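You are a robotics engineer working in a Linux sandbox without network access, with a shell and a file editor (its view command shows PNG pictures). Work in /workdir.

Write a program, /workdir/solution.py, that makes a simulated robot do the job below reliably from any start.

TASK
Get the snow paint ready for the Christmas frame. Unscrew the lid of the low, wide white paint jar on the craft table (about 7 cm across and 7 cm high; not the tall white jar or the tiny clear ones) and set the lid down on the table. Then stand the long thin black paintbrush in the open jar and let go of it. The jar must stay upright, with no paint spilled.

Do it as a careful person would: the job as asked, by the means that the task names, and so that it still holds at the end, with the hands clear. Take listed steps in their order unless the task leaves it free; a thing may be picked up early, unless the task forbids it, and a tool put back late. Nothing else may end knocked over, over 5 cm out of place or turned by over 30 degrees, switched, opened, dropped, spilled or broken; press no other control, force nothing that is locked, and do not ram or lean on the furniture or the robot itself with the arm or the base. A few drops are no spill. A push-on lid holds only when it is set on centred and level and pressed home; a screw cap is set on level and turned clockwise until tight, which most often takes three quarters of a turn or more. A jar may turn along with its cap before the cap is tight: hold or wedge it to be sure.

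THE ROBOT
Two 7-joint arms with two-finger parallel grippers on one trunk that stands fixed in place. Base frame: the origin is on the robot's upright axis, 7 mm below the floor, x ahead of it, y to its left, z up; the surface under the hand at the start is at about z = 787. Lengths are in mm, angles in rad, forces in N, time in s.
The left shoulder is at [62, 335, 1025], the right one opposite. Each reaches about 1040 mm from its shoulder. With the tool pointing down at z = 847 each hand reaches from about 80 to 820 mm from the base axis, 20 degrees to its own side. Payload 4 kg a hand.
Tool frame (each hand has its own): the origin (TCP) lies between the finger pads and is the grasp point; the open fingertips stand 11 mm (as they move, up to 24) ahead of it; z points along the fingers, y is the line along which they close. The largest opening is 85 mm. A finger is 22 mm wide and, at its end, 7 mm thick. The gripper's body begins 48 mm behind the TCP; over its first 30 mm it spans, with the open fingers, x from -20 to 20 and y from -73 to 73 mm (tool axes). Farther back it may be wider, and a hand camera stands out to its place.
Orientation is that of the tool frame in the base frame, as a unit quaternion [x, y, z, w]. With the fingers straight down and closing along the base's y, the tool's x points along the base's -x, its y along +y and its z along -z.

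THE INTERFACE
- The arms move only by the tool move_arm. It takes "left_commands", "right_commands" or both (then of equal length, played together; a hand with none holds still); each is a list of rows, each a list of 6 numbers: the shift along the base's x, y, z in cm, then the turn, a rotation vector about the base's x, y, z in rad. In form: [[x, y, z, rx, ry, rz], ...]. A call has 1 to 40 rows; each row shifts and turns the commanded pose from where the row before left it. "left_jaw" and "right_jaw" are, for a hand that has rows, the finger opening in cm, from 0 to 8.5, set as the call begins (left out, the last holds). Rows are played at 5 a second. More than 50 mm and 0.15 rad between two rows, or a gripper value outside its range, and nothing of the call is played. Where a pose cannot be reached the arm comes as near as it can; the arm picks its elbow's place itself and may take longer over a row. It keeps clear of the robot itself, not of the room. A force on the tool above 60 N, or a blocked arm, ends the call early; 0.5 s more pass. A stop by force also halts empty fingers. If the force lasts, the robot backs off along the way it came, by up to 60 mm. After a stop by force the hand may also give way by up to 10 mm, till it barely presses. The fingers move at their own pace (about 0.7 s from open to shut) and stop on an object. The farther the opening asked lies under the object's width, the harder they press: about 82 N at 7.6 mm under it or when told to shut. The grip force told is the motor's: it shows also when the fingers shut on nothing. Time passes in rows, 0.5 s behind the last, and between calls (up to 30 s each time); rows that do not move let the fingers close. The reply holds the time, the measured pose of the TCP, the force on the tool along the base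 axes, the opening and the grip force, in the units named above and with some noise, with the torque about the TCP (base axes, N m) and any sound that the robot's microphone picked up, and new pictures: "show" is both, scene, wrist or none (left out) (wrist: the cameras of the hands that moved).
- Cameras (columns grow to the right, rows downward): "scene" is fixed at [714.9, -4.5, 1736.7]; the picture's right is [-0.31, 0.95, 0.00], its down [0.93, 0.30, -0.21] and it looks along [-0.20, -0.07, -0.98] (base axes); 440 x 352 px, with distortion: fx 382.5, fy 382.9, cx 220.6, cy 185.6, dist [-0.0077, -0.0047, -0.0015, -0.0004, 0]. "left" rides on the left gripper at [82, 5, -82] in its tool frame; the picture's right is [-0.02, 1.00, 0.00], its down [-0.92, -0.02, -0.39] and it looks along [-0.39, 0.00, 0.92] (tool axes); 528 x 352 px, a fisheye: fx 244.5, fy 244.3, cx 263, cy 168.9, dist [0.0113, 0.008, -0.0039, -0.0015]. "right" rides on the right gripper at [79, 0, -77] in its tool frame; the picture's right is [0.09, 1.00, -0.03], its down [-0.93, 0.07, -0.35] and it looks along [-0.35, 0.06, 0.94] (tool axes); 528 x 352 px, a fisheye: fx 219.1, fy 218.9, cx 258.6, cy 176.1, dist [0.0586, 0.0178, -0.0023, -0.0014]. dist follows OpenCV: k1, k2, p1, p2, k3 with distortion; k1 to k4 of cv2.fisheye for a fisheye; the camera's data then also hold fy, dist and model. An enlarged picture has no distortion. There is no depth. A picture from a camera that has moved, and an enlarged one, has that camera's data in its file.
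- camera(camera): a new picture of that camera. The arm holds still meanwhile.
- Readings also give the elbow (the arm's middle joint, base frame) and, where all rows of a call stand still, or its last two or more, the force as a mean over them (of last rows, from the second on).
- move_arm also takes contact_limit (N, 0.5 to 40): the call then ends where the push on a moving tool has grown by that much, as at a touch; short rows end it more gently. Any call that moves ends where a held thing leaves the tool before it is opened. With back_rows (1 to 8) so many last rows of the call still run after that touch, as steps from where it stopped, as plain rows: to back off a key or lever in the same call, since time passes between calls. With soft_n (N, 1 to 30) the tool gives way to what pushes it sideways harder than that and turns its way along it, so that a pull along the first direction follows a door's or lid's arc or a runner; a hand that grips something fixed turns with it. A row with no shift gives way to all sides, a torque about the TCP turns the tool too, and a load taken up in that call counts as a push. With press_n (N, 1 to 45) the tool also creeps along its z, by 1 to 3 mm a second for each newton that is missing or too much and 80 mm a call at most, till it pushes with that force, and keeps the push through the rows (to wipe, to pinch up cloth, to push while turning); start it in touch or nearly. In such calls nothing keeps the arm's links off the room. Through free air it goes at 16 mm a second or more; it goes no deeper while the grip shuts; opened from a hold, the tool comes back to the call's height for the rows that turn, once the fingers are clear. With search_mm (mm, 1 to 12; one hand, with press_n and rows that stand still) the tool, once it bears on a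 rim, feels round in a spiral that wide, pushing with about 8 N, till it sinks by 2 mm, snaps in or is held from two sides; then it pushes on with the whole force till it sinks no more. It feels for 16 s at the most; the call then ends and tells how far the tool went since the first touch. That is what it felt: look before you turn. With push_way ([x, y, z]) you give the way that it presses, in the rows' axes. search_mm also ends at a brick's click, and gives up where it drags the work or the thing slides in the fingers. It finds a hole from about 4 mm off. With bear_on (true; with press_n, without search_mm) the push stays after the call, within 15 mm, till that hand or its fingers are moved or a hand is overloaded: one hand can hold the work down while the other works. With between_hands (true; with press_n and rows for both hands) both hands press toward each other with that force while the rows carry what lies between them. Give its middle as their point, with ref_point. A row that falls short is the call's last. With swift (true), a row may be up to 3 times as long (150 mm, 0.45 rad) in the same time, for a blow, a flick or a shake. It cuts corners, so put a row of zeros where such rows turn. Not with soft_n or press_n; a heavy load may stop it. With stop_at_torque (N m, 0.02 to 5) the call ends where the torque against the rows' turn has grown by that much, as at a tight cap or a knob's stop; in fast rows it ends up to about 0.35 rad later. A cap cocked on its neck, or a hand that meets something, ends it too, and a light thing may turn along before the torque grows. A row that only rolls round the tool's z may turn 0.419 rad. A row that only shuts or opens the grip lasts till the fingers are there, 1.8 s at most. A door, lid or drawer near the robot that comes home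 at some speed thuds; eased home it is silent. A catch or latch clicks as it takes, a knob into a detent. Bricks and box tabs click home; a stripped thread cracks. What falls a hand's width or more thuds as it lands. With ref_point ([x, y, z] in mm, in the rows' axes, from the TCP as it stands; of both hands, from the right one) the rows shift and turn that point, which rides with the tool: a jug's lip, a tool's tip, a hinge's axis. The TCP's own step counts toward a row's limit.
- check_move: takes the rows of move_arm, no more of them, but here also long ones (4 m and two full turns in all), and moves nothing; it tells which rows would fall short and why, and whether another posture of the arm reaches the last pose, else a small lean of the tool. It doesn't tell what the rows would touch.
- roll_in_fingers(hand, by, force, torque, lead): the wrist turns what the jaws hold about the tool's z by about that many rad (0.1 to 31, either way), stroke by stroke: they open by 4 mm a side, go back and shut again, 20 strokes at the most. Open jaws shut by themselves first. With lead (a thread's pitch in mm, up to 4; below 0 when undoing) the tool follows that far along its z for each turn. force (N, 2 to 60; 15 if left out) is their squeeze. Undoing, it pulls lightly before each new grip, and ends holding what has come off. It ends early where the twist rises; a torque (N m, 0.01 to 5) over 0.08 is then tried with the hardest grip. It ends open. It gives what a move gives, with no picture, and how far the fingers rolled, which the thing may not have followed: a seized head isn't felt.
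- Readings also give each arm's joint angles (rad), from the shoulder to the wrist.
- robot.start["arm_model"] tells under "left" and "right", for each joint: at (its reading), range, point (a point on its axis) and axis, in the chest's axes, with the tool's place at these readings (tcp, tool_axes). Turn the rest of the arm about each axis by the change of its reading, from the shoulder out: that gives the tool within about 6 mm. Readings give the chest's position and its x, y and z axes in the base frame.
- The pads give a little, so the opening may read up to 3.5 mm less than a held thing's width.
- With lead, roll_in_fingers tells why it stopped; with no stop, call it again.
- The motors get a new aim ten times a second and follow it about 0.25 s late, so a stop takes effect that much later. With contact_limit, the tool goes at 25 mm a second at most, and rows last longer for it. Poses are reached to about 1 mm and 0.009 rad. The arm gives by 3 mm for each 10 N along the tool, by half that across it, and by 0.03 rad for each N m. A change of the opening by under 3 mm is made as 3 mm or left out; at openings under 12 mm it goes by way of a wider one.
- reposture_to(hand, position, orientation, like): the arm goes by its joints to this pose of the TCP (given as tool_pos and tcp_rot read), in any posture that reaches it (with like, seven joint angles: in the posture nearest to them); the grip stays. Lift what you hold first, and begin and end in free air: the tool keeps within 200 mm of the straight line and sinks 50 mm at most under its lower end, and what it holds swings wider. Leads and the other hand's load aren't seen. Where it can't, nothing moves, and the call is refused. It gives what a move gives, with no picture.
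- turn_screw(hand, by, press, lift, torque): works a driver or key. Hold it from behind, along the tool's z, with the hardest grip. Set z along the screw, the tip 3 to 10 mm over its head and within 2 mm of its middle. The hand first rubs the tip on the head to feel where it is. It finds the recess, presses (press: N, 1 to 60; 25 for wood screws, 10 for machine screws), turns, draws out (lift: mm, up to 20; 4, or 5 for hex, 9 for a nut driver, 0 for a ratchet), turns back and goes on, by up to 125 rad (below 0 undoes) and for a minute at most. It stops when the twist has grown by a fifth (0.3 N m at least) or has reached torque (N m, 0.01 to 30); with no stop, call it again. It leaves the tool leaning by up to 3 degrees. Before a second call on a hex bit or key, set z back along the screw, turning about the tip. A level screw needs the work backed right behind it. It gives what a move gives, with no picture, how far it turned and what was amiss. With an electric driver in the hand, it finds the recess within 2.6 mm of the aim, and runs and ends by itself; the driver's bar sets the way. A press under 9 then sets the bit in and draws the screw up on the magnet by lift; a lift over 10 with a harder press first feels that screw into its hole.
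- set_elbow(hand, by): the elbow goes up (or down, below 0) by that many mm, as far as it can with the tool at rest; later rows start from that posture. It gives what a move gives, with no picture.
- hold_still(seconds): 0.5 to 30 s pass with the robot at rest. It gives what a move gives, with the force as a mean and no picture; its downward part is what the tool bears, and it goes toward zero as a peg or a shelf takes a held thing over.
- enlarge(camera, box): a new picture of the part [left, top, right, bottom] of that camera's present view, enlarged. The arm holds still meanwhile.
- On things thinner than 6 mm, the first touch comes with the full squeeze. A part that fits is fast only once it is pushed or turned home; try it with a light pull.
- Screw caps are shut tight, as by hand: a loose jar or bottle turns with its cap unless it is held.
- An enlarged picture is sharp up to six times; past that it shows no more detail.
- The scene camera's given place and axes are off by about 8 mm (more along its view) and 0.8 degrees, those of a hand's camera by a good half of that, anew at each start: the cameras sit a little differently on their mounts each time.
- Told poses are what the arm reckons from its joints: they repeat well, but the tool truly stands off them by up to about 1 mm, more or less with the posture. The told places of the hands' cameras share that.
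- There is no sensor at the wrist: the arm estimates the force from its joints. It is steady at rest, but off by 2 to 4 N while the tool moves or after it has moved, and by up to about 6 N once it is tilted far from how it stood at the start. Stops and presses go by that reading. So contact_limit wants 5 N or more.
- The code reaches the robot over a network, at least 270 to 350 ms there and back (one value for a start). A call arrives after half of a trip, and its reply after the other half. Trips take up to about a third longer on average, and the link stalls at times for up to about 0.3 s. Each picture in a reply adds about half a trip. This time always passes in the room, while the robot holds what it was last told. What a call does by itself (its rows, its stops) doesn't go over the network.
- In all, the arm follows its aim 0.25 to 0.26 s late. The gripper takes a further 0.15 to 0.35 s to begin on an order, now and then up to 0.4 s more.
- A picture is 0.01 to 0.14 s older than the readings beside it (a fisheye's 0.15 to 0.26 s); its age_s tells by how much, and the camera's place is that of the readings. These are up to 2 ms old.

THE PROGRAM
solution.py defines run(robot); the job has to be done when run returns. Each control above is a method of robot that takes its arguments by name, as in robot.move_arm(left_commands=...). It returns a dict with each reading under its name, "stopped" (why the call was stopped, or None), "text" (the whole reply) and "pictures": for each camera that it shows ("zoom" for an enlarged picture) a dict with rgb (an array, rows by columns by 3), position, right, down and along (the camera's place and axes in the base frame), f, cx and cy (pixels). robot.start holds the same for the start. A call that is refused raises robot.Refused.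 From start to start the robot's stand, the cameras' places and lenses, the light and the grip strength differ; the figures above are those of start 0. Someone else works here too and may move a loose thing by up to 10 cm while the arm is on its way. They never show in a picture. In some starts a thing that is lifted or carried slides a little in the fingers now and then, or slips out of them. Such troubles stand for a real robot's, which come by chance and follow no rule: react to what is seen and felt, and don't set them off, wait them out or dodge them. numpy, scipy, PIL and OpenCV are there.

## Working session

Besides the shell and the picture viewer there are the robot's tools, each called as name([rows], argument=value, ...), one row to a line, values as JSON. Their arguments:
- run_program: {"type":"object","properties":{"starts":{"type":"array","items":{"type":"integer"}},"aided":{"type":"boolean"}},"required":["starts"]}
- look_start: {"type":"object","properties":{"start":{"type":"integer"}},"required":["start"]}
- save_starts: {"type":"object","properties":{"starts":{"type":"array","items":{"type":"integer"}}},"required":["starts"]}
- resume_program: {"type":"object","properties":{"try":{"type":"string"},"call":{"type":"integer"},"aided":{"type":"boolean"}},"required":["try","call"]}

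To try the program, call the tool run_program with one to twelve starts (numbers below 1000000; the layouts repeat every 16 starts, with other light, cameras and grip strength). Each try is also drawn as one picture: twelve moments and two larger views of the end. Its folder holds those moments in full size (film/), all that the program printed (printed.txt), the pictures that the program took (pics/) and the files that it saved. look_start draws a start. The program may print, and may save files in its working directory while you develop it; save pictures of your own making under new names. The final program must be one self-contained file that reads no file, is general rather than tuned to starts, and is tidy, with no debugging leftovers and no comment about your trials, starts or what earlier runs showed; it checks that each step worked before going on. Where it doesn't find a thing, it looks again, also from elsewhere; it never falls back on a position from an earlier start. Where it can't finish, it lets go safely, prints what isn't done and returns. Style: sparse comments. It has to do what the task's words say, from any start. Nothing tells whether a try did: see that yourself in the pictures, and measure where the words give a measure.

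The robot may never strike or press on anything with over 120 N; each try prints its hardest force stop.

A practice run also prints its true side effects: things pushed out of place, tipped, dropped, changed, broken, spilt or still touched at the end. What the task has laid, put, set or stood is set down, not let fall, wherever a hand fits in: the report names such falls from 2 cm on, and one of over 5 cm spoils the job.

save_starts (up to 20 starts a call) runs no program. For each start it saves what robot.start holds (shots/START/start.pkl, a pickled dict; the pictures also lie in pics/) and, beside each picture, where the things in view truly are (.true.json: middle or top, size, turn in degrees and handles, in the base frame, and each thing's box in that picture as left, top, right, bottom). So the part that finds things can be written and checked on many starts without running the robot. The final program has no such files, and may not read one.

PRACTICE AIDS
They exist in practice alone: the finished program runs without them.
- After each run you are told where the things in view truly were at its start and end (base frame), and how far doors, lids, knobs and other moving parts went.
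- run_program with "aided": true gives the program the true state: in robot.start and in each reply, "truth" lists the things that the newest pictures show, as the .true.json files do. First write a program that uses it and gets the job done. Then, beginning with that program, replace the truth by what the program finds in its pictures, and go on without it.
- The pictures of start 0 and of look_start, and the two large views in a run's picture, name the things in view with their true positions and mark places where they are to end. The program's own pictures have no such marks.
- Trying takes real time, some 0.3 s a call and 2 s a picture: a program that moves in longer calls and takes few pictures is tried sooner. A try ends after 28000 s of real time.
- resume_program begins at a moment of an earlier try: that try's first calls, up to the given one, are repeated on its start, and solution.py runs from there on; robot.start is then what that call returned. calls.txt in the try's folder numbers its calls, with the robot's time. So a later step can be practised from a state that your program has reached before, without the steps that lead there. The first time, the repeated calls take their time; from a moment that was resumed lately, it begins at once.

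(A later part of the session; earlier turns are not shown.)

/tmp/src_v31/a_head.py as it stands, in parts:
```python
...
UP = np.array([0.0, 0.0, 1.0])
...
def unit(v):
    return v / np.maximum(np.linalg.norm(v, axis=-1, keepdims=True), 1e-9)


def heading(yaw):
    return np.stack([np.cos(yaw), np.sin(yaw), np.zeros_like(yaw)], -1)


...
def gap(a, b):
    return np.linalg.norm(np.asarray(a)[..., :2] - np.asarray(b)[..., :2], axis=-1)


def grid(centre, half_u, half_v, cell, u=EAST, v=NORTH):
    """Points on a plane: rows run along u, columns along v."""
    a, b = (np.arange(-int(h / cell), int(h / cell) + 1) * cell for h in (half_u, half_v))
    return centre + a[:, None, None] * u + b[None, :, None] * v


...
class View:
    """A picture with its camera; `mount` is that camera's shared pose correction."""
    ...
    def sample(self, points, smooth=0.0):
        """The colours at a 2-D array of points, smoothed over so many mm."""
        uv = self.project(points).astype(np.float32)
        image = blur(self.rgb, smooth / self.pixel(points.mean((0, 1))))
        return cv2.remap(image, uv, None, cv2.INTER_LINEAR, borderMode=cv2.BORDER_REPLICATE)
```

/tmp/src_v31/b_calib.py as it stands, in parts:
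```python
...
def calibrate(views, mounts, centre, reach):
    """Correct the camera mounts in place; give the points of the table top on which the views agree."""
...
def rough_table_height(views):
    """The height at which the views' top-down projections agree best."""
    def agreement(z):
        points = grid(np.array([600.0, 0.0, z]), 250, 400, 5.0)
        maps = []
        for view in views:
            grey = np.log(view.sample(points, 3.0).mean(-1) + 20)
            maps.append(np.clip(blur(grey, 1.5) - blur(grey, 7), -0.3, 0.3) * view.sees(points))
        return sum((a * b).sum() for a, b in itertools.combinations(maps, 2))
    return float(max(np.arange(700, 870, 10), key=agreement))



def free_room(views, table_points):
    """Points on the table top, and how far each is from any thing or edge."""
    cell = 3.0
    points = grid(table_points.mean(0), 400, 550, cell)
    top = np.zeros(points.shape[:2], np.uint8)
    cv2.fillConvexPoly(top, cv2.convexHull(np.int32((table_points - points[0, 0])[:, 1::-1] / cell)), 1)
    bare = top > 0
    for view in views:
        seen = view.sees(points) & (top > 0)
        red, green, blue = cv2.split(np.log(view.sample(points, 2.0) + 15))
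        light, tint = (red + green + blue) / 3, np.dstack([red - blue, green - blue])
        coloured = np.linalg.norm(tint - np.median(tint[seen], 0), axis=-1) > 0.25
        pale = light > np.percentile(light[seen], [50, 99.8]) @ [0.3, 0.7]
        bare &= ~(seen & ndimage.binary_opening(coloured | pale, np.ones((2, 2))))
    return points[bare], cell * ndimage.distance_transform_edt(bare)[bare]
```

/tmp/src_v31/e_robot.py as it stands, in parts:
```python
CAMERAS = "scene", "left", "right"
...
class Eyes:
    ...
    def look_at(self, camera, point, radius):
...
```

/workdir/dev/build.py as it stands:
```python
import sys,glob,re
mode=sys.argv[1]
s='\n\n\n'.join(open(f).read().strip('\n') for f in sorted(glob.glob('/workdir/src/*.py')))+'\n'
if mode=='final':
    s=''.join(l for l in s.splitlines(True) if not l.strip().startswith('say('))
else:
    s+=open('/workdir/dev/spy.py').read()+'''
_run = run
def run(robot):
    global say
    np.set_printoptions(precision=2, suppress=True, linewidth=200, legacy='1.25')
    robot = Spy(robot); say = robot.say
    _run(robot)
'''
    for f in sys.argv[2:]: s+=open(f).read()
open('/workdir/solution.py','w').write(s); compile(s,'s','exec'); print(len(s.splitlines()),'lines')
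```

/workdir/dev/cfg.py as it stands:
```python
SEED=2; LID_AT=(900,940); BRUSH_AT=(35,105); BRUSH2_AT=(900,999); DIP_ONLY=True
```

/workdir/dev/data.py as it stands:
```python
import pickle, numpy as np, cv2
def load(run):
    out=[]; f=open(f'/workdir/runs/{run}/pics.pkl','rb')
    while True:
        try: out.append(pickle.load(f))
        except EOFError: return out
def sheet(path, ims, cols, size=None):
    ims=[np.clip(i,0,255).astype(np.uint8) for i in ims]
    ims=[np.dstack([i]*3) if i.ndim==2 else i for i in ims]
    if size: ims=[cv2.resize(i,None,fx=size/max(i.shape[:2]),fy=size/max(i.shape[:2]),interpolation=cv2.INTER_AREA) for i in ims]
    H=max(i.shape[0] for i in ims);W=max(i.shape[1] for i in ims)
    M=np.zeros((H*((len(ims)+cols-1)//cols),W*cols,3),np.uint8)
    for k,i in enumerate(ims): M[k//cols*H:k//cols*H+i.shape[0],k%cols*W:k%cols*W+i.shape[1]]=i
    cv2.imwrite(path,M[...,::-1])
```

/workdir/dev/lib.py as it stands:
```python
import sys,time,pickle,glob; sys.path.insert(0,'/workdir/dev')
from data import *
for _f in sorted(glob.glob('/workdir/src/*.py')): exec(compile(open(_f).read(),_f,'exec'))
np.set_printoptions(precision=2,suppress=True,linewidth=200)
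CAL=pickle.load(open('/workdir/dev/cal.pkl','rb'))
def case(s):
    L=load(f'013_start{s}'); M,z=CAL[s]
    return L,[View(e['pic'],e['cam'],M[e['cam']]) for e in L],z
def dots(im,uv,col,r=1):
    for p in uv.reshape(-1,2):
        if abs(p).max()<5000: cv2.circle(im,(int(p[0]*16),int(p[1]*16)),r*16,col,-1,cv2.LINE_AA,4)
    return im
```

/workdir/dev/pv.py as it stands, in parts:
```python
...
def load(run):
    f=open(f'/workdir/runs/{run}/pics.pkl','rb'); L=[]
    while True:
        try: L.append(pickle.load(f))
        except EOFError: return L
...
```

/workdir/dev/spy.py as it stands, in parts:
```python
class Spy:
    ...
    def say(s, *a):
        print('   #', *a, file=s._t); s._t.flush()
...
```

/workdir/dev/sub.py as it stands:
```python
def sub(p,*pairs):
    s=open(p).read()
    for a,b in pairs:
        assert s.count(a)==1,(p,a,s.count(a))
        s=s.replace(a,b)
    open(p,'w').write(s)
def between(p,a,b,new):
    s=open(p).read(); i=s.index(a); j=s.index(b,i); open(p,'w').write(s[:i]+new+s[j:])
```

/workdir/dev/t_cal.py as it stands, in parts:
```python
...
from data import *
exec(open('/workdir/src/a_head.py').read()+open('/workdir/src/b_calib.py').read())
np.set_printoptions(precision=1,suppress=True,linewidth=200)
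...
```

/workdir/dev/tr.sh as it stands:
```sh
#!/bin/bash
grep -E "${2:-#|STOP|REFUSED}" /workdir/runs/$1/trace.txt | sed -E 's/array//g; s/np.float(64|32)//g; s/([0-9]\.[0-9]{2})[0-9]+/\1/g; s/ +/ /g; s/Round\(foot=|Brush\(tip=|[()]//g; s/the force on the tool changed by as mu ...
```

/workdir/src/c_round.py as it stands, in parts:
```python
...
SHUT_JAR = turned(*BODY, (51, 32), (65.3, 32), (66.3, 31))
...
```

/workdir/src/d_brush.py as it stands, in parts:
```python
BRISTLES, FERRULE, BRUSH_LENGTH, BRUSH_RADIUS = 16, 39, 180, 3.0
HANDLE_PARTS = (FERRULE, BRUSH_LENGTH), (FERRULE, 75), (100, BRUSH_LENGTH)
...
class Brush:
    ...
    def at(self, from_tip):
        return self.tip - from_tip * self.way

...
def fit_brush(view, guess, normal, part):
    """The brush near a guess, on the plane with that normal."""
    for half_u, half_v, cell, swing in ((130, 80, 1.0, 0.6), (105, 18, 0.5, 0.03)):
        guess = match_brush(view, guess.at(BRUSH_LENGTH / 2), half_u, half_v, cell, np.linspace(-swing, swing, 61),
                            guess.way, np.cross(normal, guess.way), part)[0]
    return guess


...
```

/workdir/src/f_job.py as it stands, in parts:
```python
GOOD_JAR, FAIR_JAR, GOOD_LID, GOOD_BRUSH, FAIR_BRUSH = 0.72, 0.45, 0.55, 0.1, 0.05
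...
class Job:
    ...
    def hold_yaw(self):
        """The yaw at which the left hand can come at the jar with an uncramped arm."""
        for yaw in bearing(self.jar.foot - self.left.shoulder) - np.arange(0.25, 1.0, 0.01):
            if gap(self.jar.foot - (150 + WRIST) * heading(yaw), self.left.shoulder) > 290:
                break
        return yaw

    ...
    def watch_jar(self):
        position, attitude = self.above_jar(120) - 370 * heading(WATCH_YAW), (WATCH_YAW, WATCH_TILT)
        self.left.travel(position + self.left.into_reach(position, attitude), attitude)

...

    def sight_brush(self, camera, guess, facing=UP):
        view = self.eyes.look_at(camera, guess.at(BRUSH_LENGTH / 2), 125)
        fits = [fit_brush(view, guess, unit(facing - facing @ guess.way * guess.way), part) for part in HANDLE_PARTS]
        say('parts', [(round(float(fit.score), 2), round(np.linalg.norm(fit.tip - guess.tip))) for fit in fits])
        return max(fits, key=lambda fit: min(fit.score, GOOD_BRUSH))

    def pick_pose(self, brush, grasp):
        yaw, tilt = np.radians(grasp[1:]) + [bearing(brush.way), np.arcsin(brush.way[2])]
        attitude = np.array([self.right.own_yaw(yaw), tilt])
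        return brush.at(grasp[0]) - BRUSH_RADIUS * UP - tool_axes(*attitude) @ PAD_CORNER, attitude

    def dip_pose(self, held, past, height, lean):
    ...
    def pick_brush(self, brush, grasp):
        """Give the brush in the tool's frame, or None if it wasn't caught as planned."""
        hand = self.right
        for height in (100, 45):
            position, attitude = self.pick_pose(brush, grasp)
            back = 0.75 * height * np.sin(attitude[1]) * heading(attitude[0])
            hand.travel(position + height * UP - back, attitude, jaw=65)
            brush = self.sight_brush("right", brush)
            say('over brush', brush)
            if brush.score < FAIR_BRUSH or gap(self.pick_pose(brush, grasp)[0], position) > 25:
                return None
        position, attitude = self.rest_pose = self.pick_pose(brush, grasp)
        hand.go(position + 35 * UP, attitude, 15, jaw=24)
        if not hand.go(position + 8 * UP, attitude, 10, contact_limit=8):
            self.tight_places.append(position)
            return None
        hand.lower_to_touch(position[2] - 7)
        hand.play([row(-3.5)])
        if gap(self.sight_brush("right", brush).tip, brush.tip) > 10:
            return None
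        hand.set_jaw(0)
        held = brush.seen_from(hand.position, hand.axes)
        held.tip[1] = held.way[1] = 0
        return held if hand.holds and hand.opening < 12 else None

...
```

```bash
cd /workdir && PYTHONPATH=dev python3 - <<'E'
from sub import *
p='src/f_job.py'
between(p,"    def sight_brush","    def pick_pose",'''    def sight_brush(self, camera, guess, facing=UP):
        """The brush near the guess; one that is partly hidden counts only where it was expected."""
        view = self.eyes.look_at(camera, guess.at(BRUSH_LENGTH / 2), 125)
        for part, slack in zip(HANDLE_PARTS, (np.inf, 12, 12)):
            brush = fit_brush(view, guess, unit(facing - facing @ guess.way * guess.way), part)
            say('part', part, round(float(brush.score), 2), round(np.linalg.norm(brush.tip - guess.tip)))
            if brush.score > FAIR_BRUSH and np.linalg.norm(brush.tip - guess.tip) < slack:
                return brush
        return Brush(guess.tip, guess.way)

''')
sub(p,("""        if gap(self.sight_brush("right", brush).tip, brush.tip) > 10:
""","""        last = self.sight_brush("right", brush)
        if last.score < FAIR_BRUSH or gap(last.tip, brush.tip) > 12:
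"""))
E
python3 dev/build.py dev dev/cfg.py dev/inject.py
```

```text
1052 lines
```

run_program(starts=[2,6,9,11], aided=true)

```text
start 2: the program ran to its end; ended at 221 s after 128 calls; force stops 0; side effects: none; picture: runs/033_start2/film.png
truly, at the start (base frame, mm): snow paint jar middle [545.0, -193.0, 803.0], turned -97.0 degrees; fine paintbrush middle [755.0, -8.0, 778.0], turned 17.0 degrees; snow paint jar lid middle [545.0, -193.0, 833.0], turned -97.0 degrees; soft dusting brush middle [543.0, -357.0, 780.0], turned -73.0 degrees; flat paintbrush middle [630.0, -348.0, 779.0], turned -88.0 degrees; clear wrapper middle [693.0, 19.0, 780.0], its own corners [[660.0, 27.0, 775.0], [665.0, 2.0, 775.0], [726.0, 19.0, 775.0], [723.0, 34.0, 775.0]], 72% lying open; small sorting dish middle [754.0, -293.0, 787.0], turned -36.0 degrees; sponge middle [729.0, -427.0, 791.0]; fox card middle [681.0, 330.0, 775.0], turned 117.0 degrees
truly, at the end (base frame, mm): snow paint jar middle [545.0, -193.0, 803.0], turned -97.0 degrees; fine paintbrush middle [513.0, -181.0, 847.0], turned -23.0 degrees; fox card middle [681.0, 330.0, 775.0], turned 117.0 degrees; clear wrapper middle [693.0, 19.0, 780.0], its own corners [[660.0, 27.0, 775.0], [665.0, 2.0, 775.0], [726.0, 19.0, 775.0], [723.0, 34.0, 775.0]], 72% lying open; soft dusting brush middle [543.0, -357.0, 780.0], turned -73.0 degrees; frosted paper sprig middle [742.0, 345.0, 775.0], turned 40.0 degrees; paper deer cutout middle [763.0, 325.0, 776.0], turned 18.0 degrees; flat paintbrush middle [630.0, -348.0, 779.0], turned -88.0 degrees; Christmas frame middle [828.0, 157.0, 789.0], turned -92.0 degrees; paper hat cutout middle [721.0, 425.0, 776.0], turned 96.0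 degrees; snow paint jar lid middle [678.0, -198.0, 783.0], turned -56.0 degrees; paste spatula middle [774.0, -67.0, 782.0], turned -152.0 degrees; sponge middle [729.0, -427.0, 791.0]; small sorting dish middle [754.0, -293.0, 787.0], turned -36.0 degrees
Done: the lid lies on the table and the brush stands in the jar.

start 6: the program ran to its end; ended at 248 s after 142 calls; force stops 0; side effects: none; picture: runs/033_start6/film.png
truly, at the start (base frame, mm): snow paint jar middle [582.0, -87.0, 808.0], turned -102.0 degrees; fine paintbrush middle [750.0, 157.0, 783.0], turned 29.0 degrees; snow paint jar lid middle [582.0, -87.0, 838.0], turned -102.0 degrees; soft dusting brush middle [678.0, -261.0, 785.0], turned -71.0 degrees; flat paintbrush middle [694.0, -165.0, 784.0], turned -71.0 degrees; clear wrapper middle [685.0, 172.0, 785.0], its own corners [[651.0, 172.0, 780.0], [661.0, 149.0, 780.0], [717.0, 178.0, 780.0], [711.0, 192.0, 780.0]], 72% lying open; sponge middle [820.0, -274.0, 796.0]
truly, at the end (base frame, mm): snow paint jar middle [582.0, -88.0, 808.0], turned -103.0 degrees; fine paintbrush middle [551.0, -80.0, 852.0], turned -16.0 degrees; clear wrapper middle [685.0, 172.0, 785.0], its own corners [[651.0, 172.0, 780.0], [661.0, 149.0, 780.0], [717.0, 178.0, 780.0], [711.0, 192.0, 780.0]], 72% lying open; Christmas frame middle [789.0, 334.0, 794.0], turned -80.0 degrees; snow paint jar lid middle [554.0, -247.0, 788.0], turned -62.0 degrees; paper deer cutout middle [692.0, 485.0, 781.0], turned 29.0 degrees; frosted paper sprig middle [667.0, 501.0, 780.0], turned 51.0 degrees; fox card middle [612.0, 528.0, 780.0], turned -79.0 degrees; paste spatula middle [781.0, 104.0, 787.0], turned -141.0 degrees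; paper leaf middle [721.0, 506.0, 780.0], turned -123.0 degrees; paper leaf sprig middle [752.0, 502.0, 780.0], turned -62.0 degrees; paper leaf middle [714.0, 532.0, 780.0], turned -29.0 degrees; paper hat cutout middle [631.0, 575.0, 781.0], turned 107.0 degrees; paper baubles cutout middle [684.0, 560.0, 781.0], turned -125.0 degrees; snow flake jar lid middle [769.0, 516.0, 786.0], turned -142.0 degrees; soft dusting brush middle [678.0, -261.0, 785.0], turned -71.0 degrees
Done: the lid lies on the table and the brush stands in the jar.

start 9: the program ran to its end; ended at 238 s after 144 calls; force stops 0; side effects: none; picture: runs/033_start9/film.png
truly, at the start (base frame, mm): snow paint jar middle [640.0, -107.0, 800.0], turned -77.0 degrees; fine paintbrush middle [793.0, 138.0, 775.0], turned 29.0 degrees; snow paint jar lid middle [640.0, -107.0, 830.0], turned -77.0 degrees; soft dusting brush middle [715.0, -279.0, 777.0], turned -77.0 degrees; flat paintbrush middle [752.0, -227.0, 776.0], turned -75.0 degrees; clear wrapper middle [727.0, 153.0, 777.0], its own corners [[693.0, 153.0, 772.0], [703.0, 130.0, 772.0], [759.0, 159.0, 772.0], [754.0, 173.0, 772.0]], 72% lying open
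truly, at the end (base frame, mm): snow paint jar middle [641.0, -107.0, 800.0], turned -77.0 degrees; fine paintbrush middle [610.0, -96.0, 843.0], turned -21.0 degrees; clear wrapper middle [727.0, 153.0, 777.0], its own corners [[693.0, 153.0, 772.0], [703.0, 130.0, 772.0], [759.0, 159.0, 772.0], [754.0, 173.0, 772.0]], 72% lying open; fox card middle [643.0, 421.0, 772.0], turned -78.0 degrees; Christmas frame middle [832.0, 315.0, 786.0], turned -80.0 degrees; paper deer cutout middle [735.0, 466.0, 772.0], turned 29.0 degrees; frosted paper sprig middle [711.0, 482.0, 772.0], turned 51.0 degrees; paste spatula middle [823.0, 84.0, 779.0], turned -141.0 degrees; paper leaf middle [764.0, 487.0, 772.0], turned -123.0 degrees; snow paint jar lid middle [531.0, -151.0, 779.0], turned -37.0 degrees; paper leaf sprig middle [795.0, 483.0, 772.0], turned -63.0 degrees; paper leaf middle [757.0, 513.0, 772.0], turned -30.0 degrees; paper hat cutout middle [675.0, 556.0, 772.0], turned 107.0 degrees; paper baubles cutout middle [727.0, 541.0, 773.0], turned -125.0 degrees; snow flake jar lid middle [812.0, 497.0, 778.0], turned -142.0 degrees; paper snowball cutout middle [745.0, 554.0, 772.0], turned 17.0 degrees
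Done: the lid lies on the table and the brush stands in the jar.

start 11: the program ran to its end; ended at 249 s after 145 calls; force stops 0; side effects: none; picture: runs/033_start11/film.png
truly, at the start (base frame, mm): snow paint jar middle [585.0, -64.0, 809.0], turned -90.0 degrees; fine paintbrush middle [752.0, 160.0, 784.0], turned 26.0 degrees; snow paint jar lid middle [585.0, -64.0, 839.0], turned -90.0 degrees; soft dusting brush middle [611.0, -225.0, 786.0], turned -55.0 degrees; flat paintbrush middle [665.0, -216.0, 785.0], turned -58.0 degrees; clear wrapper middle [688.0, 178.0, 786.0], its own corners [[654.0, 181.0, 781.0], [662.0, 157.0, 781.0], [720.0, 183.0, 781.0], [715.0, 197.0, 781.0]], 72% lying open
truly, at the end (base frame, mm): snow paint jar middle [585.0, -64.0, 809.0], turned -90.0 degrees; fine paintbrush middle [553.0, -57.0, 852.0], turned -15.0 degrees; clear wrapper middle [688.0, 178.0, 786.0], its own corners [[654.0, 181.0, 781.0], [662.0, 157.0, 781.0], [720.0, 183.0, 781.0], [715.0, 197.0, 781.0]], 72% lying open; fox card middle [633.0, 476.0, 782.0], turned -69.0 degrees; Christmas frame middle [800.0, 335.0, 795.0], turned -83.0 degrees; paper deer cutout middle [712.0, 491.0, 782.0], turned 26.0 degrees; frosted paper sprig middle [688.0, 508.0, 781.0], turned 48.0 degrees; paper leaf middle [741.0, 510.0, 782.0], turned -126.0 degrees; paste spatula middle [780.0, 105.0, 788.0], turned -144.0 degrees; snow paint jar lid middle [477.0, -119.0, 789.0], turned -47.0 degrees; soft dusting brush middle [611.0, -225.0, 786.0], turned -55.0 degrees; paper leaf middle [736.0, 536.0, 782.0], turned -32.0 degrees; paper leaf sprig middle [772.0, 504.0, 781.0], turned -65.0 degrees; paper hat cutout middle [656.0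, 583.0, 782.0], turned 104.0 degrees; paper baubles cutout middle [708.0, 565.0, 782.0], turned -128.0 degrees; snow flake jar lid middle [790.0, 518.0, 787.0], turned -145.0 degrees
Done: the lid lies on the table and the brush stands in the jar.
```

```bash
cd /workdir && cat > dev/sum.sh <<'E'
#!/bin/bash
for r in "$@"; do echo -n "$(basename $r): "; /workdir/dev/tr.sh $(basename $r) '# (pull|parted|part|lean|stands|still|grasp|put down|pick lid)|FORCED|left the tool' | sed -E 's/.*# (stands|still|pick lid).*score=([0-9.]+).*/\1 \2/; s/.*FORCED.*/FORCED/; s/.*left the tool.*/LOST/; s/.*put down.* (True|False)/put \1/; s/ # //; s/^part 39, 180/F/; s/^part 39, 75/front/; s/^part 100, 180/rear/; s/^pull //' | tr '\n' ';'; echo; done
E
chmod +x dev/sum.sh; dev/sum.sh runs/033_*; grep -h "put down" runs/033_start2/trace.txt runs/032_start2/trace.txt runs/032_start4/trace.txt; cat dev/t_free.py
```

```text
033_start11: 0.19;0.0;0.0;0.10;7.39;parted 0.46 0.28;put True;F 0.47 3;grasp 94, 0, 42 None;F 0.28 1;F 0.17 1;F 0.09 3;F 0.28 3;FORCED;still 0.89;lean [75.63 58.73] 0.33 0.05;stands 0.12;F 0.39 1;F 0.55 2;grasp 94, 0, 42 None;F 0.42 3;F 0.35 1;F 0.13 1;F 0.25 3;still 0.79;lean [165.01 41.54] 0.97 0.59;stands 0.75;
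033_start2: -0.30;0.0;-0.20;0.30;6.39;parted 0.52 0.28;put True;F 0.55 1;grasp 94, 0, 42 None;F 0.31 1;F 0.19 0;F 0.08 1;F 0.23 1;FORCED;still 0.90;lean [154.7 52.71] 0.95 0.41;stands 0.62;F 0.13 4;still 0.88;lean [156.42 43.26] 1.12 0.58;stands 0.80;
033_start6: -0.10;0.39;-0.10;-0.19;7.10;parted 0.46 0.24;put True;F 0.6 3;grasp 94, 0, 42 None;F 0.43 1;F 0.32 1;F 0.16 1;F 0.24 2;FORCED;still 0.69;lean [89.38 68.18] 0.33 0.05;stands 0.13;F 0.57 2;grasp 94, 0, 42 None;F 0.27 3;F 0.22 0;F 0.09 1;F 0.24 3;still 0.70;lean [163.29 41.54] 1.12 0.54;stands 0.78;
033_start9: -0.10;-0.10;0.39;0.20;7.5;parted 0.49 0.30;put True;F 0.52 2;grasp 94, 0, 42 None;F 0.37 1;F 0.29 0;F 0.16 1;F 0.28 1;FORCED;still 0.83;lean [101.41 68.18] 0.20 0.05;stands 0.10;F 0.48 1;F 0.4 1;grasp 94, 0, 50 None;F 0.28 2;F 0.19 1;F 0.1 5;F 0.31 3;still 0.84;lean [158.14 41.54] 1.22 0.57;stands 0.83;
   # put down [ 677.02 -198.27  795.9 ] [ 677.9 -198.3  798. ] True
   # put down [ 434.56 -242.46  796.1 ] [ 435.5 -241.8  797.3] True
   # put down [ 551.65 -360.52  808.96] [ 551.8 -361.5  811.8] True
from lib import *
ims=[]
for s in range(1,13):
    L,V,z=case(s); M=CAL[s][0]
    vs=[V[k] for k in (0,1,2,9,10)]
    tp=calibrate(vs,M,np.array([600,0,z]),6)
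    P,room=free_room(vs[:4],tp)
    G=grid(np.array([600,0,z]),350,500,2.5); im=V[0].sample(G).astype(np.uint8)
    ij=np.round((P-G[0,0])[:,:2]/2.5).astype(int); ok=(ij>=0).all(1)&(ij<im.shape[:2]).all(1)
    im[ij[ok,0],ij[ok,1],1]=np.where(room[ok]>60,255,150)
    ims.append(im)
    o=L[47]['truth']['snow paint jar']; jar=fit_round([V[47],V[48]],OPEN_JAR,Round(np.r_[o['centre'][:2],z]),z)
    print(s,round(jar.score,2),np.array([handle_shows([V[k] for k in ks],jar) for ks in ((47,),(48,),(50,),(47,48,50),(29,),(0,),(25,),(29,25,4))]))
sheet('/workdir/v/a.png',ims,4)
```

```bash
cd /workdir/dev && cat > t_free.py <<'E'
from lib import *
import re,os
ims=[]
for run in sys.argv[1:]:
    L=load(run); M={c:np.zeros(6) for c in CAMERAS}; V0=[View(e['pic'],e['cam'],M[e['cam']]) for e in L[:3]]
    cache=f'/tmp/free_{run}.pkl'
    if not os.path.exists(cache):
        t=open(f'/workdir/runs/{run}/trace.txt').read(); z=float(re.search(r'# table (\S+)',t)[1]); n=int(re.findall(r'(\d+) camera[^\n]*\n   # table',t)[0])
        for r in (40,10): calibrate(V0,M,np.array([600,0,z]),r)
        for r in (16,6): tp=calibrate(V0+[View(e['pic'],e['cam'],M[e['cam']]) for e in L if e['n'] in (n-1,n)],M,np.array([600,0,z]),r)
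        pickle.dump((M,tp,z),open(cache,'wb'))
    M2,tp,z=pickle.load(open(cache,'rb'))
    for c in M: M[c][:]=M2[c]
    P,room=free_room(V0,tp)
    G=grid(np.array([600,0,z]),350,500,2.5); im=V0[0].sample(G).astype(np.uint8)
    ij=np.round((P-G[0,0])[:,:2]/2.5).astype(int); ok=(ij>=0).all(1)&(ij<im.shape[:2]).all(1)
    im[ij[ok,0],ij[ok,1],1]=np.where(room[ok]>62,255,150)
    ims.append(im)
sheet('/workdir/v/a.png',ims,3)
E
python3 t_free.py 033_start2 032_start2 032_start4 033_start6 030_start38 030_start44
```

```text
(no output)
```

View /workdir/v/a.png

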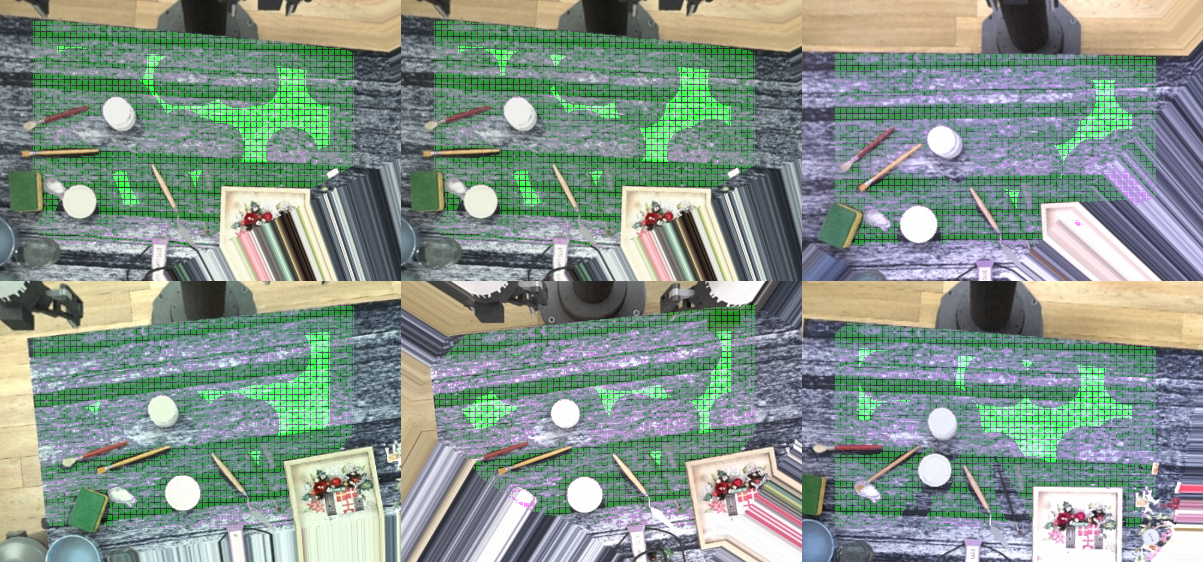

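```bash
cd /workdir && PYTHONPATH=dev python3 - <<'E'
from sub import *
sub('src/b_calib.py',("    bare = top > 0\n","    votes = np.zeros(top.shape)\n"),
("        bare &= ~(seen & ndimage.binary_opening(coloured | pale, np.ones((2, 2))))\n","""        votes += seen * (ndimage.binary_opening(coloured | pale, np.ones((2, 2))) - 0.6)
    bare = (top > 0) & (votes <= 0)
"""),("key=agreement))\n\n\n\n","key=agreement))\n\n\n"))
E
cd dev && sed -i 's/im\[ij\[ok,0\],ij\[ok,1\],1\]=np.where(room\[ok\]>62,255,150)/im[ij[ok,0],ij[ok,1],1]=np.where(room[ok]>62,255,150); k=ok\&(room<7); im[ij[k,0],ij[k,1]]=(255,0,0)/' t_free.py && python3 t_free.py 033_start2 032_start2 032_start4 033_start6 030_start38 030_start44
```

```text
(no output)
```

View /workdir/v/a.png

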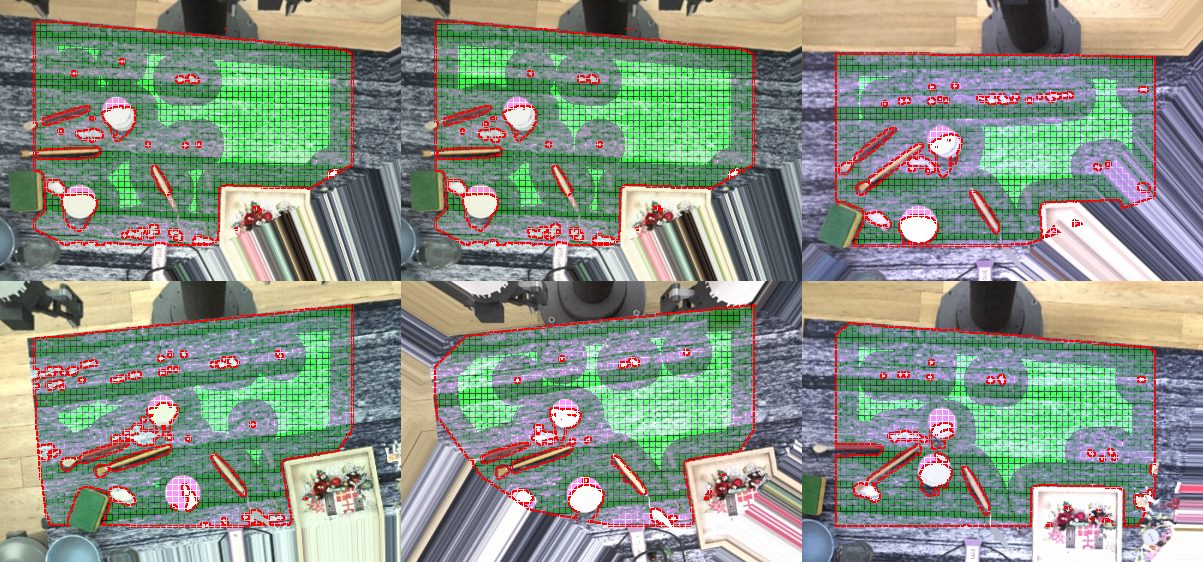

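```bash
cd /workdir && PYTHONPATH=dev python3 - <<'E'
from sub import *
sub('src/b_calib.py',("    votes = np.zeros(top.shape)\n","    bare = top > 0\n"),
("""        votes += seen * (ndimage.binary_opening(coloured | pale, np.ones((2, 2))) - 0.6)
    bare = (top > 0) & (votes <= 0)
""","""        things = ndimage.binary_opening(coloured, np.ones((2, 2))) | ndimage.binary_opening(pale, np.ones((4, 4)))
        bare &= ~(seen & things)
"""),("@ [0.3, 0.7]","@ [0.25, 0.75]"))
E
cd dev && python3 t_free.py 033_start2 030_start33 032_start4 033_start6 030_start38 030_start44 030_start40 030_start41 030_start42
```

```text
(no output)
```

View /workdir/v/a.png

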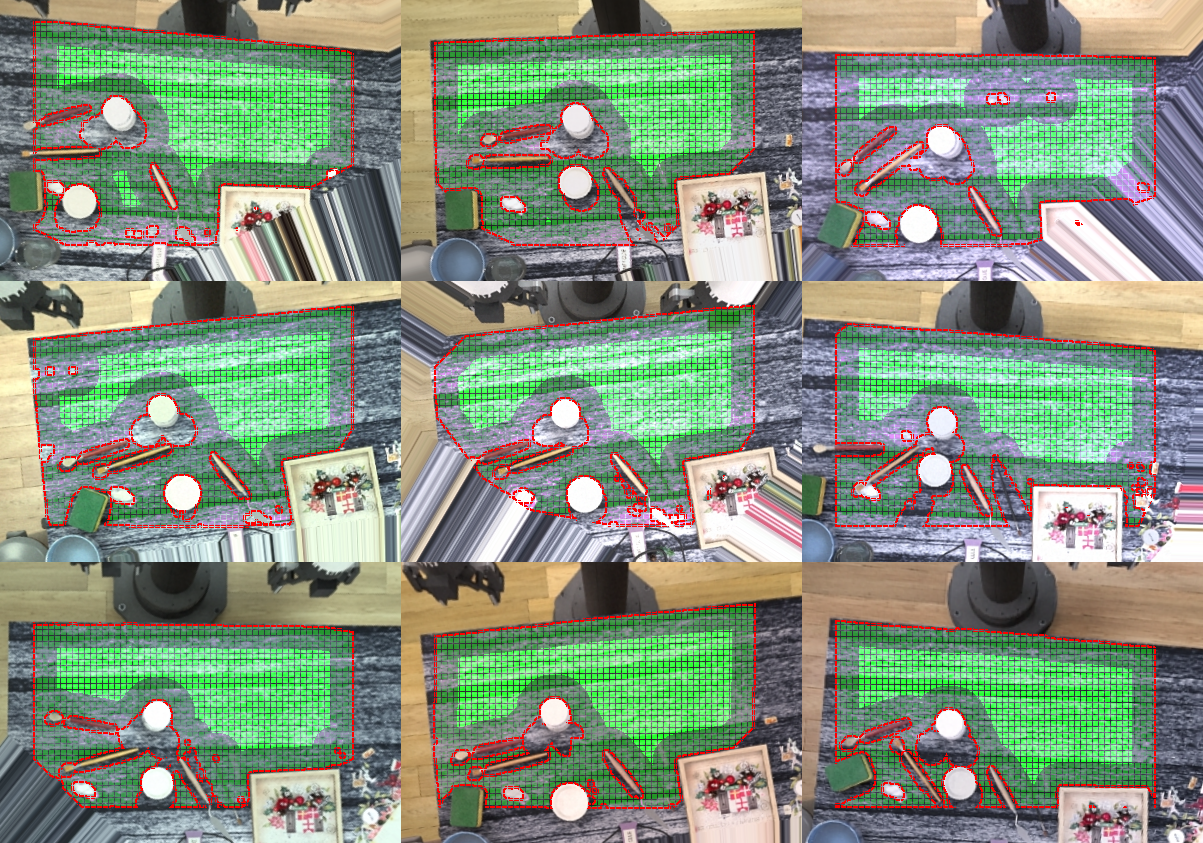

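```bash
cd /workdir && cat > dev/phantom.py <<'E'

# development only: things seem to stand elsewhere until a late moment
_Job = Job
class Job(_Job):
    def __init__(s, robot):
        super().__init__(robot)
        s.rng = np.random.default_rng(int(robot.start['pictures']['scene']['f'] * 1000) + SEED)
        s.fake = {'shut': int(s.rng.integers(1, 3)), 'open': int(s.rng.integers(0, 2)), 'brush': int(s.rng.integers(0, 3))}
        s.first = {'shut', 'open', 'brush'}; s.phantom = False
    def track_jar(s, shape):
        key = 'shut' if shape is SHUT_JAR else 'open'
        if key == 'shut' and key in s.first:
            s.first.remove(key); super().track_jar(shape)
            d = s.rng.uniform(85, 100) * heading(s.hold_yaw() + np.pi + s.rng.uniform(-1.3, 1.3))
            s.jar.foot += d; say('PHANTOM shut', d, s.fake)
        if s.fake[key] > 0:
            s.fake[key] -= 1; return 0
        return super().track_jar(shape)
    def dip_brush(s, held):
        if 'open' in s.first:
            s.first.remove('open'); d = s.rng.uniform(60, 100) * heading(s.rng.uniform(0.6, 2.4))
            s.jar.foot += d; say('PHANTOM open', d); s.watch_jar()
        return super().dip_brush(held)
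    def pick_brush(s, brush, grasp):
        if 'brush' in s.first:
            s.first.remove('brush'); d = s.rng.choice([-60, -35, 30]) * brush.way
            brush = Brush(brush.tip + d, brush.way, brush.score); say('PHANTOM brush', d); s.phantom = True
        return super().pick_brush(brush, grasp)
    def sight_brush(s, camera, guess, facing=UP):
        if s.phantom and s.fake['brush'] > 0:
            s.fake['brush'] -= 1; return guess
        return super().sight_brush(camera, guess, facing)
E
python3 dev/build.py dev dev/cfg.py dev/phantom.py; sed -i 's/pick lid)|FORCED/pick lid|PHANTOM|jar|search)|FORCED/; s/(stands|still|pick lid)/(stands|still|pick lid|jar|search)/' dev/sum.sh
```

```text
1058 lines
```

run_program(starts=[1,2,7,10,12], aided=true)

```text
start 1: the program ran to its end; ended at 267 s after 149 calls; force stops 0; side effects: none; picture: runs/034_start1/film.png
truly, at the start (base frame, mm): snow paint jar middle [565.0, -51.0, 799.0], turned -100.0 degrees; fine paintbrush middle [749.0, 135.0, 774.0], turned 25.0 degrees; snow paint jar lid middle [565.0, -51.0, 829.0], turned -100.0 degrees; soft dusting brush middle [587.0, -210.0, 776.0], turned -79.0 degrees; flat paintbrush middle [650.0, -226.0, 775.0], turned -88.0 degrees; clear wrapper middle [685.0, 154.0, 776.0], its own corners [[651.0, 157.0, 771.0], [660.0, 133.0, 771.0], [718.0, 158.0, 771.0], [713.0, 173.0, 771.0]], 72% lying open
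truly, at the end (base frame, mm): snow paint jar middle [565.0, -51.0, 799.0], turned -100.0 degrees; fine paintbrush middle [533.0, -43.0, 842.0], turned -14.0 degrees; fox card middle [599.0, 470.0, 771.0], turned -4.0 degrees; clear wrapper middle [685.0, 154.0, 776.0], its own corners [[651.0, 157.0, 771.0], [660.0, 133.0, 771.0], [718.0, 158.0, 771.0], [713.0, 173.0, 771.0]], 72% lying open; frosted paper sprig middle [690.0, 484.0, 771.0], turned 48.0 degrees; paper deer cutout middle [714.0, 466.0, 771.0], turned 26.0 degrees; Christmas frame middle [800.0, 309.0, 785.0], turned -84.0 degrees; paper hat cutout middle [659.0, 560.0, 771.0], turned 104.0 degrees; soft dusting brush middle [587.0, -210.0, 776.0], turned -79.0 degrees; paper leaf middle [738.0, 512.0, 771.0], turned -33.0 degrees; paper baubles cutout middle [711.0, 541.0, 772.0], turned -128.0 degrees; paper leaf sprig middle [774.0, 479.0, 771.0], turned -66.0 degrees; snow paint jar lid middle [463.0, -111.0, 778.0], turned -59.0 degrees; snow flake jar lid middle [792.0, 492.0, 777.0], turned -146.0 degrees; flat paintbrush middle [650.0, -226.0, 775.0], turned -88.0 degrees; paper poinsettia middle [797.0, 494.0, 771.0], turned -153.0 degrees
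Done: the lid lies on the table and the brush stands in the jar.

start 2: the program ran to its end; ended at 416 s after 245 calls; force stops 0; side effects: gel jar was pushed out of place; picture: runs/034_start2/film.png
truly, at the start (base frame, mm): snow paint jar middle [545.0, -193.0, 803.0], turned -97.0 degrees; fine paintbrush middle [755.0, -8.0, 778.0], turned 17.0 degrees; snow paint jar lid middle [545.0, -193.0, 833.0], turned -97.0 degrees; soft dusting brush middle [543.0, -357.0, 780.0], turned -73.0 degrees; flat paintbrush middle [630.0, -348.0, 779.0], turned -88.0 degrees; clear wrapper middle [693.0, 19.0, 780.0], its own corners [[660.0, 27.0, 775.0], [665.0, 2.0, 775.0], [726.0, 19.0, 775.0], [723.0, 34.0, 775.0]], 72% lying open; small sorting dish middle [754.0, -293.0, 787.0], turned -36.0 degrees; sponge middle [729.0, -427.0, 791.0]; fox card middle [681.0, 330.0, 775.0], turned 117.0 degrees
truly, at the end (base frame, mm): snow paint jar middle [469.0, -270.0, 803.0], turned -99.0 degrees; fine paintbrush middle [441.0, -253.0, 847.0], turned -34.0 degrees; snow paint jar lid middle [420.0, -226.0, 783.0], turned -58.0 degrees; soft dusting brush middle [543.0, -357.0, 780.0], turned -73.0 degrees; clear wrapper middle [693.0, 19.0, 780.0], its own corners [[660.0, 27.0, 775.0], [665.0, 2.0, 775.0], [726.0, 19.0, 775.0], [723.0, 34.0, 775.0]], 73% lying open; flat paintbrush middle [630.0, -348.0, 779.0], turned -88.0 degrees; fox card middle [681.0, 330.0, 775.0], turned 117.0 degrees; paste spatula middle [774.0, -67.0, 782.0], turned -152.0 degrees; sponge middle [729.0, -427.0, 791.0]; small sorting dish middle [754.0, -293.0, 787.0], turned -36.0 degrees; Christmas frame middle [828.0, 157.0, 789.0], turned -92.0 degrees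; frosted paper sprig middle [742.0, 345.0, 775.0], turned 40.0 degrees; paper deer cutout middle [763.0, 325.0, 776.0], turned 18.0 degrees; paper hat cutout middle [721.0, 425.0, 776.0], turned 96.0 degrees
Done: the lid lies on the table and the brush stands in the jar.

start 7: the program ran to its end; ended at 389 s after 193 calls; force stops 0; side effects: none; picture: runs/034_start7/film.png
truly, at the start (base frame, mm): snow paint jar middle [574.0, -53.0, 815.0], turned -81.0 degrees; fine paintbrush middle [762.0, 177.0, 790.0], turned 25.0 degrees; snow paint jar lid middle [574.0, -53.0, 845.0], turned -81.0 degrees; soft dusting brush middle [644.0, -252.0, 792.0], turned -89.0 degrees; flat paintbrush middle [675.0, -146.0, 792.0], turned -74.0 degrees; clear wrapper middle [698.0, 196.0, 792.0], its own corners [[664.0, 199.0, 787.0], [672.0, 175.0, 787.0], [730.0, 200.0, 787.0], [726.0, 215.0, 788.0]], 72% lying open; paste spatula middle [790.0, 122.0, 794.0], turned -144.0 degrees; small sorting dish middle [762.0, -24.0, 800.0], turned -129.0 degrees
truly, at the end (base frame, mm): snow paint jar middle [573.0, -53.0, 815.0], turned -82.0 degrees; fine paintbrush middle [784.0, 188.0, 790.0], turned 24.0 degrees; clear wrapper middle [698.0, 196.0, 792.0], its own corners [[664.0, 199.0, 787.0], [672.0, 175.0, 787.0], [730.0, 200.0, 787.0], [726.0, 215.0, 788.0]], 72% lying open; paper deer cutout middle [725.0, 508.0, 788.0], turned 26.0 degrees; Christmas frame middle [812.0, 351.0, 801.0], turned -84.0 degrees; fox card middle [673.0, 548.0, 788.0], turned -35.0 degrees; frosted paper sprig middle [702.0, 525.0, 787.0], turned 48.0 degrees; snow paint jar lid middle [473.0, -111.0, 795.0], turned -41.0 degrees; paste spatula middle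 [790.0, 122.0, 794.0], turned -144.0 degrees; paper leaf middle [755.0, 527.0, 788.0], turned -127.0 degrees; soft dusting brush middle [644.0, -252.0, 792.0], turned -89.0 degrees; paper hat cutout middle [670.0, 601.0, 788.0], turned 104.0 degrees; paper baubles cutout middle [722.0, 583.0, 788.0], turned -128.0 degrees; plywood sledge shape middle [705.0, 617.0, 790.0], turned 72.0 degrees; paper poinsettia middle [708.0, 620.0, 787.0], turned 65.0 degrees; flat paintbrush middle [675.0, -146.0, 792.0], turned -74.0 degrees
Not done: stand the brush in the jar (the brush is not to be seen).

start 10: the program ran to its end; ended at 260 s after 146 calls; force stops 0; side effects: none; picture: runs/034_start10/film.png
truly, at the start (base frame, mm): snow paint jar middle [660.0, -124.0, 799.0], turned -94.0 degrees; fine paintbrush middle [852.0, 82.0, 773.0], turned 18.0 degrees; snow paint jar lid middle [660.0, -124.0, 829.0], turned -94.0 degrees; soft dusting brush middle [676.0, -314.0, 776.0], turned -71.0 degrees; sponge middle [776.0, -378.0, 786.0]; flat paintbrush middle [771.0, -211.0, 775.0], turned -144.0 degrees
truly, at the end (base frame, mm): snow paint jar middle [663.0, -126.0, 799.0], turned -95.0 degrees; fine paintbrush middle [632.0, -115.0, 842.0], turned -23.0 degrees; clear wrapper middle [790.0, 108.0, 776.0], its own corners [[756.0, 115.0, 770.0], [762.0, 90.0, 770.0], [823.0, 108.0, 770.0], [820.0, 123.0, 771.0]], 73% lying open; snow paint jar lid middle [550.0, -166.0, 778.0], turned -54.0 degrees; paper deer cutout middle [855.0, 414.0, 771.0], turned 19.0 degrees; frosted paper sprig middle [834.0, 434.0, 770.0], turned 41.0 degrees; Christmas frame middle [922.0, 248.0, 785.0], turned -91.0 degrees; fox card middle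 [802.0, 475.0, 771.0], turned -24.0 degrees; paste spatula middle [872.0, 23.0, 777.0], turned -151.0 degrees; soft dusting brush middle [676.0, -314.0, 776.0], turned -71.0 degrees; paper hat cutout middle [812.0, 514.0, 771.0], turned 97.0 degrees; paper leaf middle [885.0, 456.0, 771.0], turned -40.0 degrees; paper leaf sprig middle [917.0, 420.0, 771.0], turned -73.0 degrees; paper baubles cutout middle [861.0, 489.0, 772.0], turned -135.0 degrees; plywood sledge shape middle [848.0, 525.0, 773.0], turned 65.0 degrees; snow flake jar lid middle [937.0, 431.0, 777.0], turned -153.0 degrees
Done: the lid lies on the table and the brush stands in the jar.

start 12: the program ran to its end; ended at 361 s after 222 calls; force stops 0; side effects: none; picture: runs/034_start12/film.png
truly, at the start (base frame, mm): snow paint jar middle [613.0, -146.0, 800.0], turned -111.0 degrees; fine paintbrush middle [803.0, 17.0, 775.0], turned 18.0 degrees; snow paint jar lid middle [613.0, -146.0, 830.0], turned -111.0 degrees; clear wrapper middle [741.0, 43.0, 777.0], its own corners [[707.0, 50.0, 772.0], [713.0, 25.0, 772.0], [774.0, 44.0, 772.0], [771.0, 58.0, 772.0]], 72% lying open; paste spatula middle [823.0, -42.0, 779.0], turned -151.0 degrees
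truly, at the end (base frame, mm): snow paint jar middle [590.0, -163.0, 800.0], turned -111.0 degrees; fine paintbrush middle [559.0, -150.0, 845.0], turned -22.0 degrees; fox card middle [717.0, 381.0, 773.0], turned -7.0 degrees; clear wrapper middle [741.0, 43.0, 777.0], its own corners [[707.0, 50.0, 772.0], [713.0, 25.0, 772.0], [774.0, 44.0, 772.0], [771.0, 58.0, 772.0]], 72% lying open; snow paint jar lid middle [505.0, -190.0, 780.0], turned -69.0 degrees; frosted paper sprig middle [785.0, 370.0, 772.0], turned 41.0 degrees; paper deer cutout middle [807.0, 350.0, 773.0], turned 19.0 degrees; Christmas frame middle [873.0, 183.0, 786.0], turned -91.0 degrees; paper hat cutout middle [763.0, 449.0, 773.0], turned 97.0 degrees; paper leaf middle [838.0, 365.0, 773.0], turned -134.0 degrees; soft dusting brush middle [665.0, -385.0, 777.0], turned -89.0 degrees; paper leaf middle [836.0, 392.0, 773.0], turned -40.0 degrees; paper baubles cutout middle [812.0, 424.0, 773.0], turned -135.0 degrees; paper leaf sprig middle [868.0, 355.0, 772.0], turned -73.0 degrees; paste spatula middle [823.0, -42.0, 779.0], turned -151.0 degrees; plywood sledge shape middle [800.0, 460.0, 774.0], turned 65.0 degrees
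Done: the lid lies on the table and the brush stands in the jar.
```

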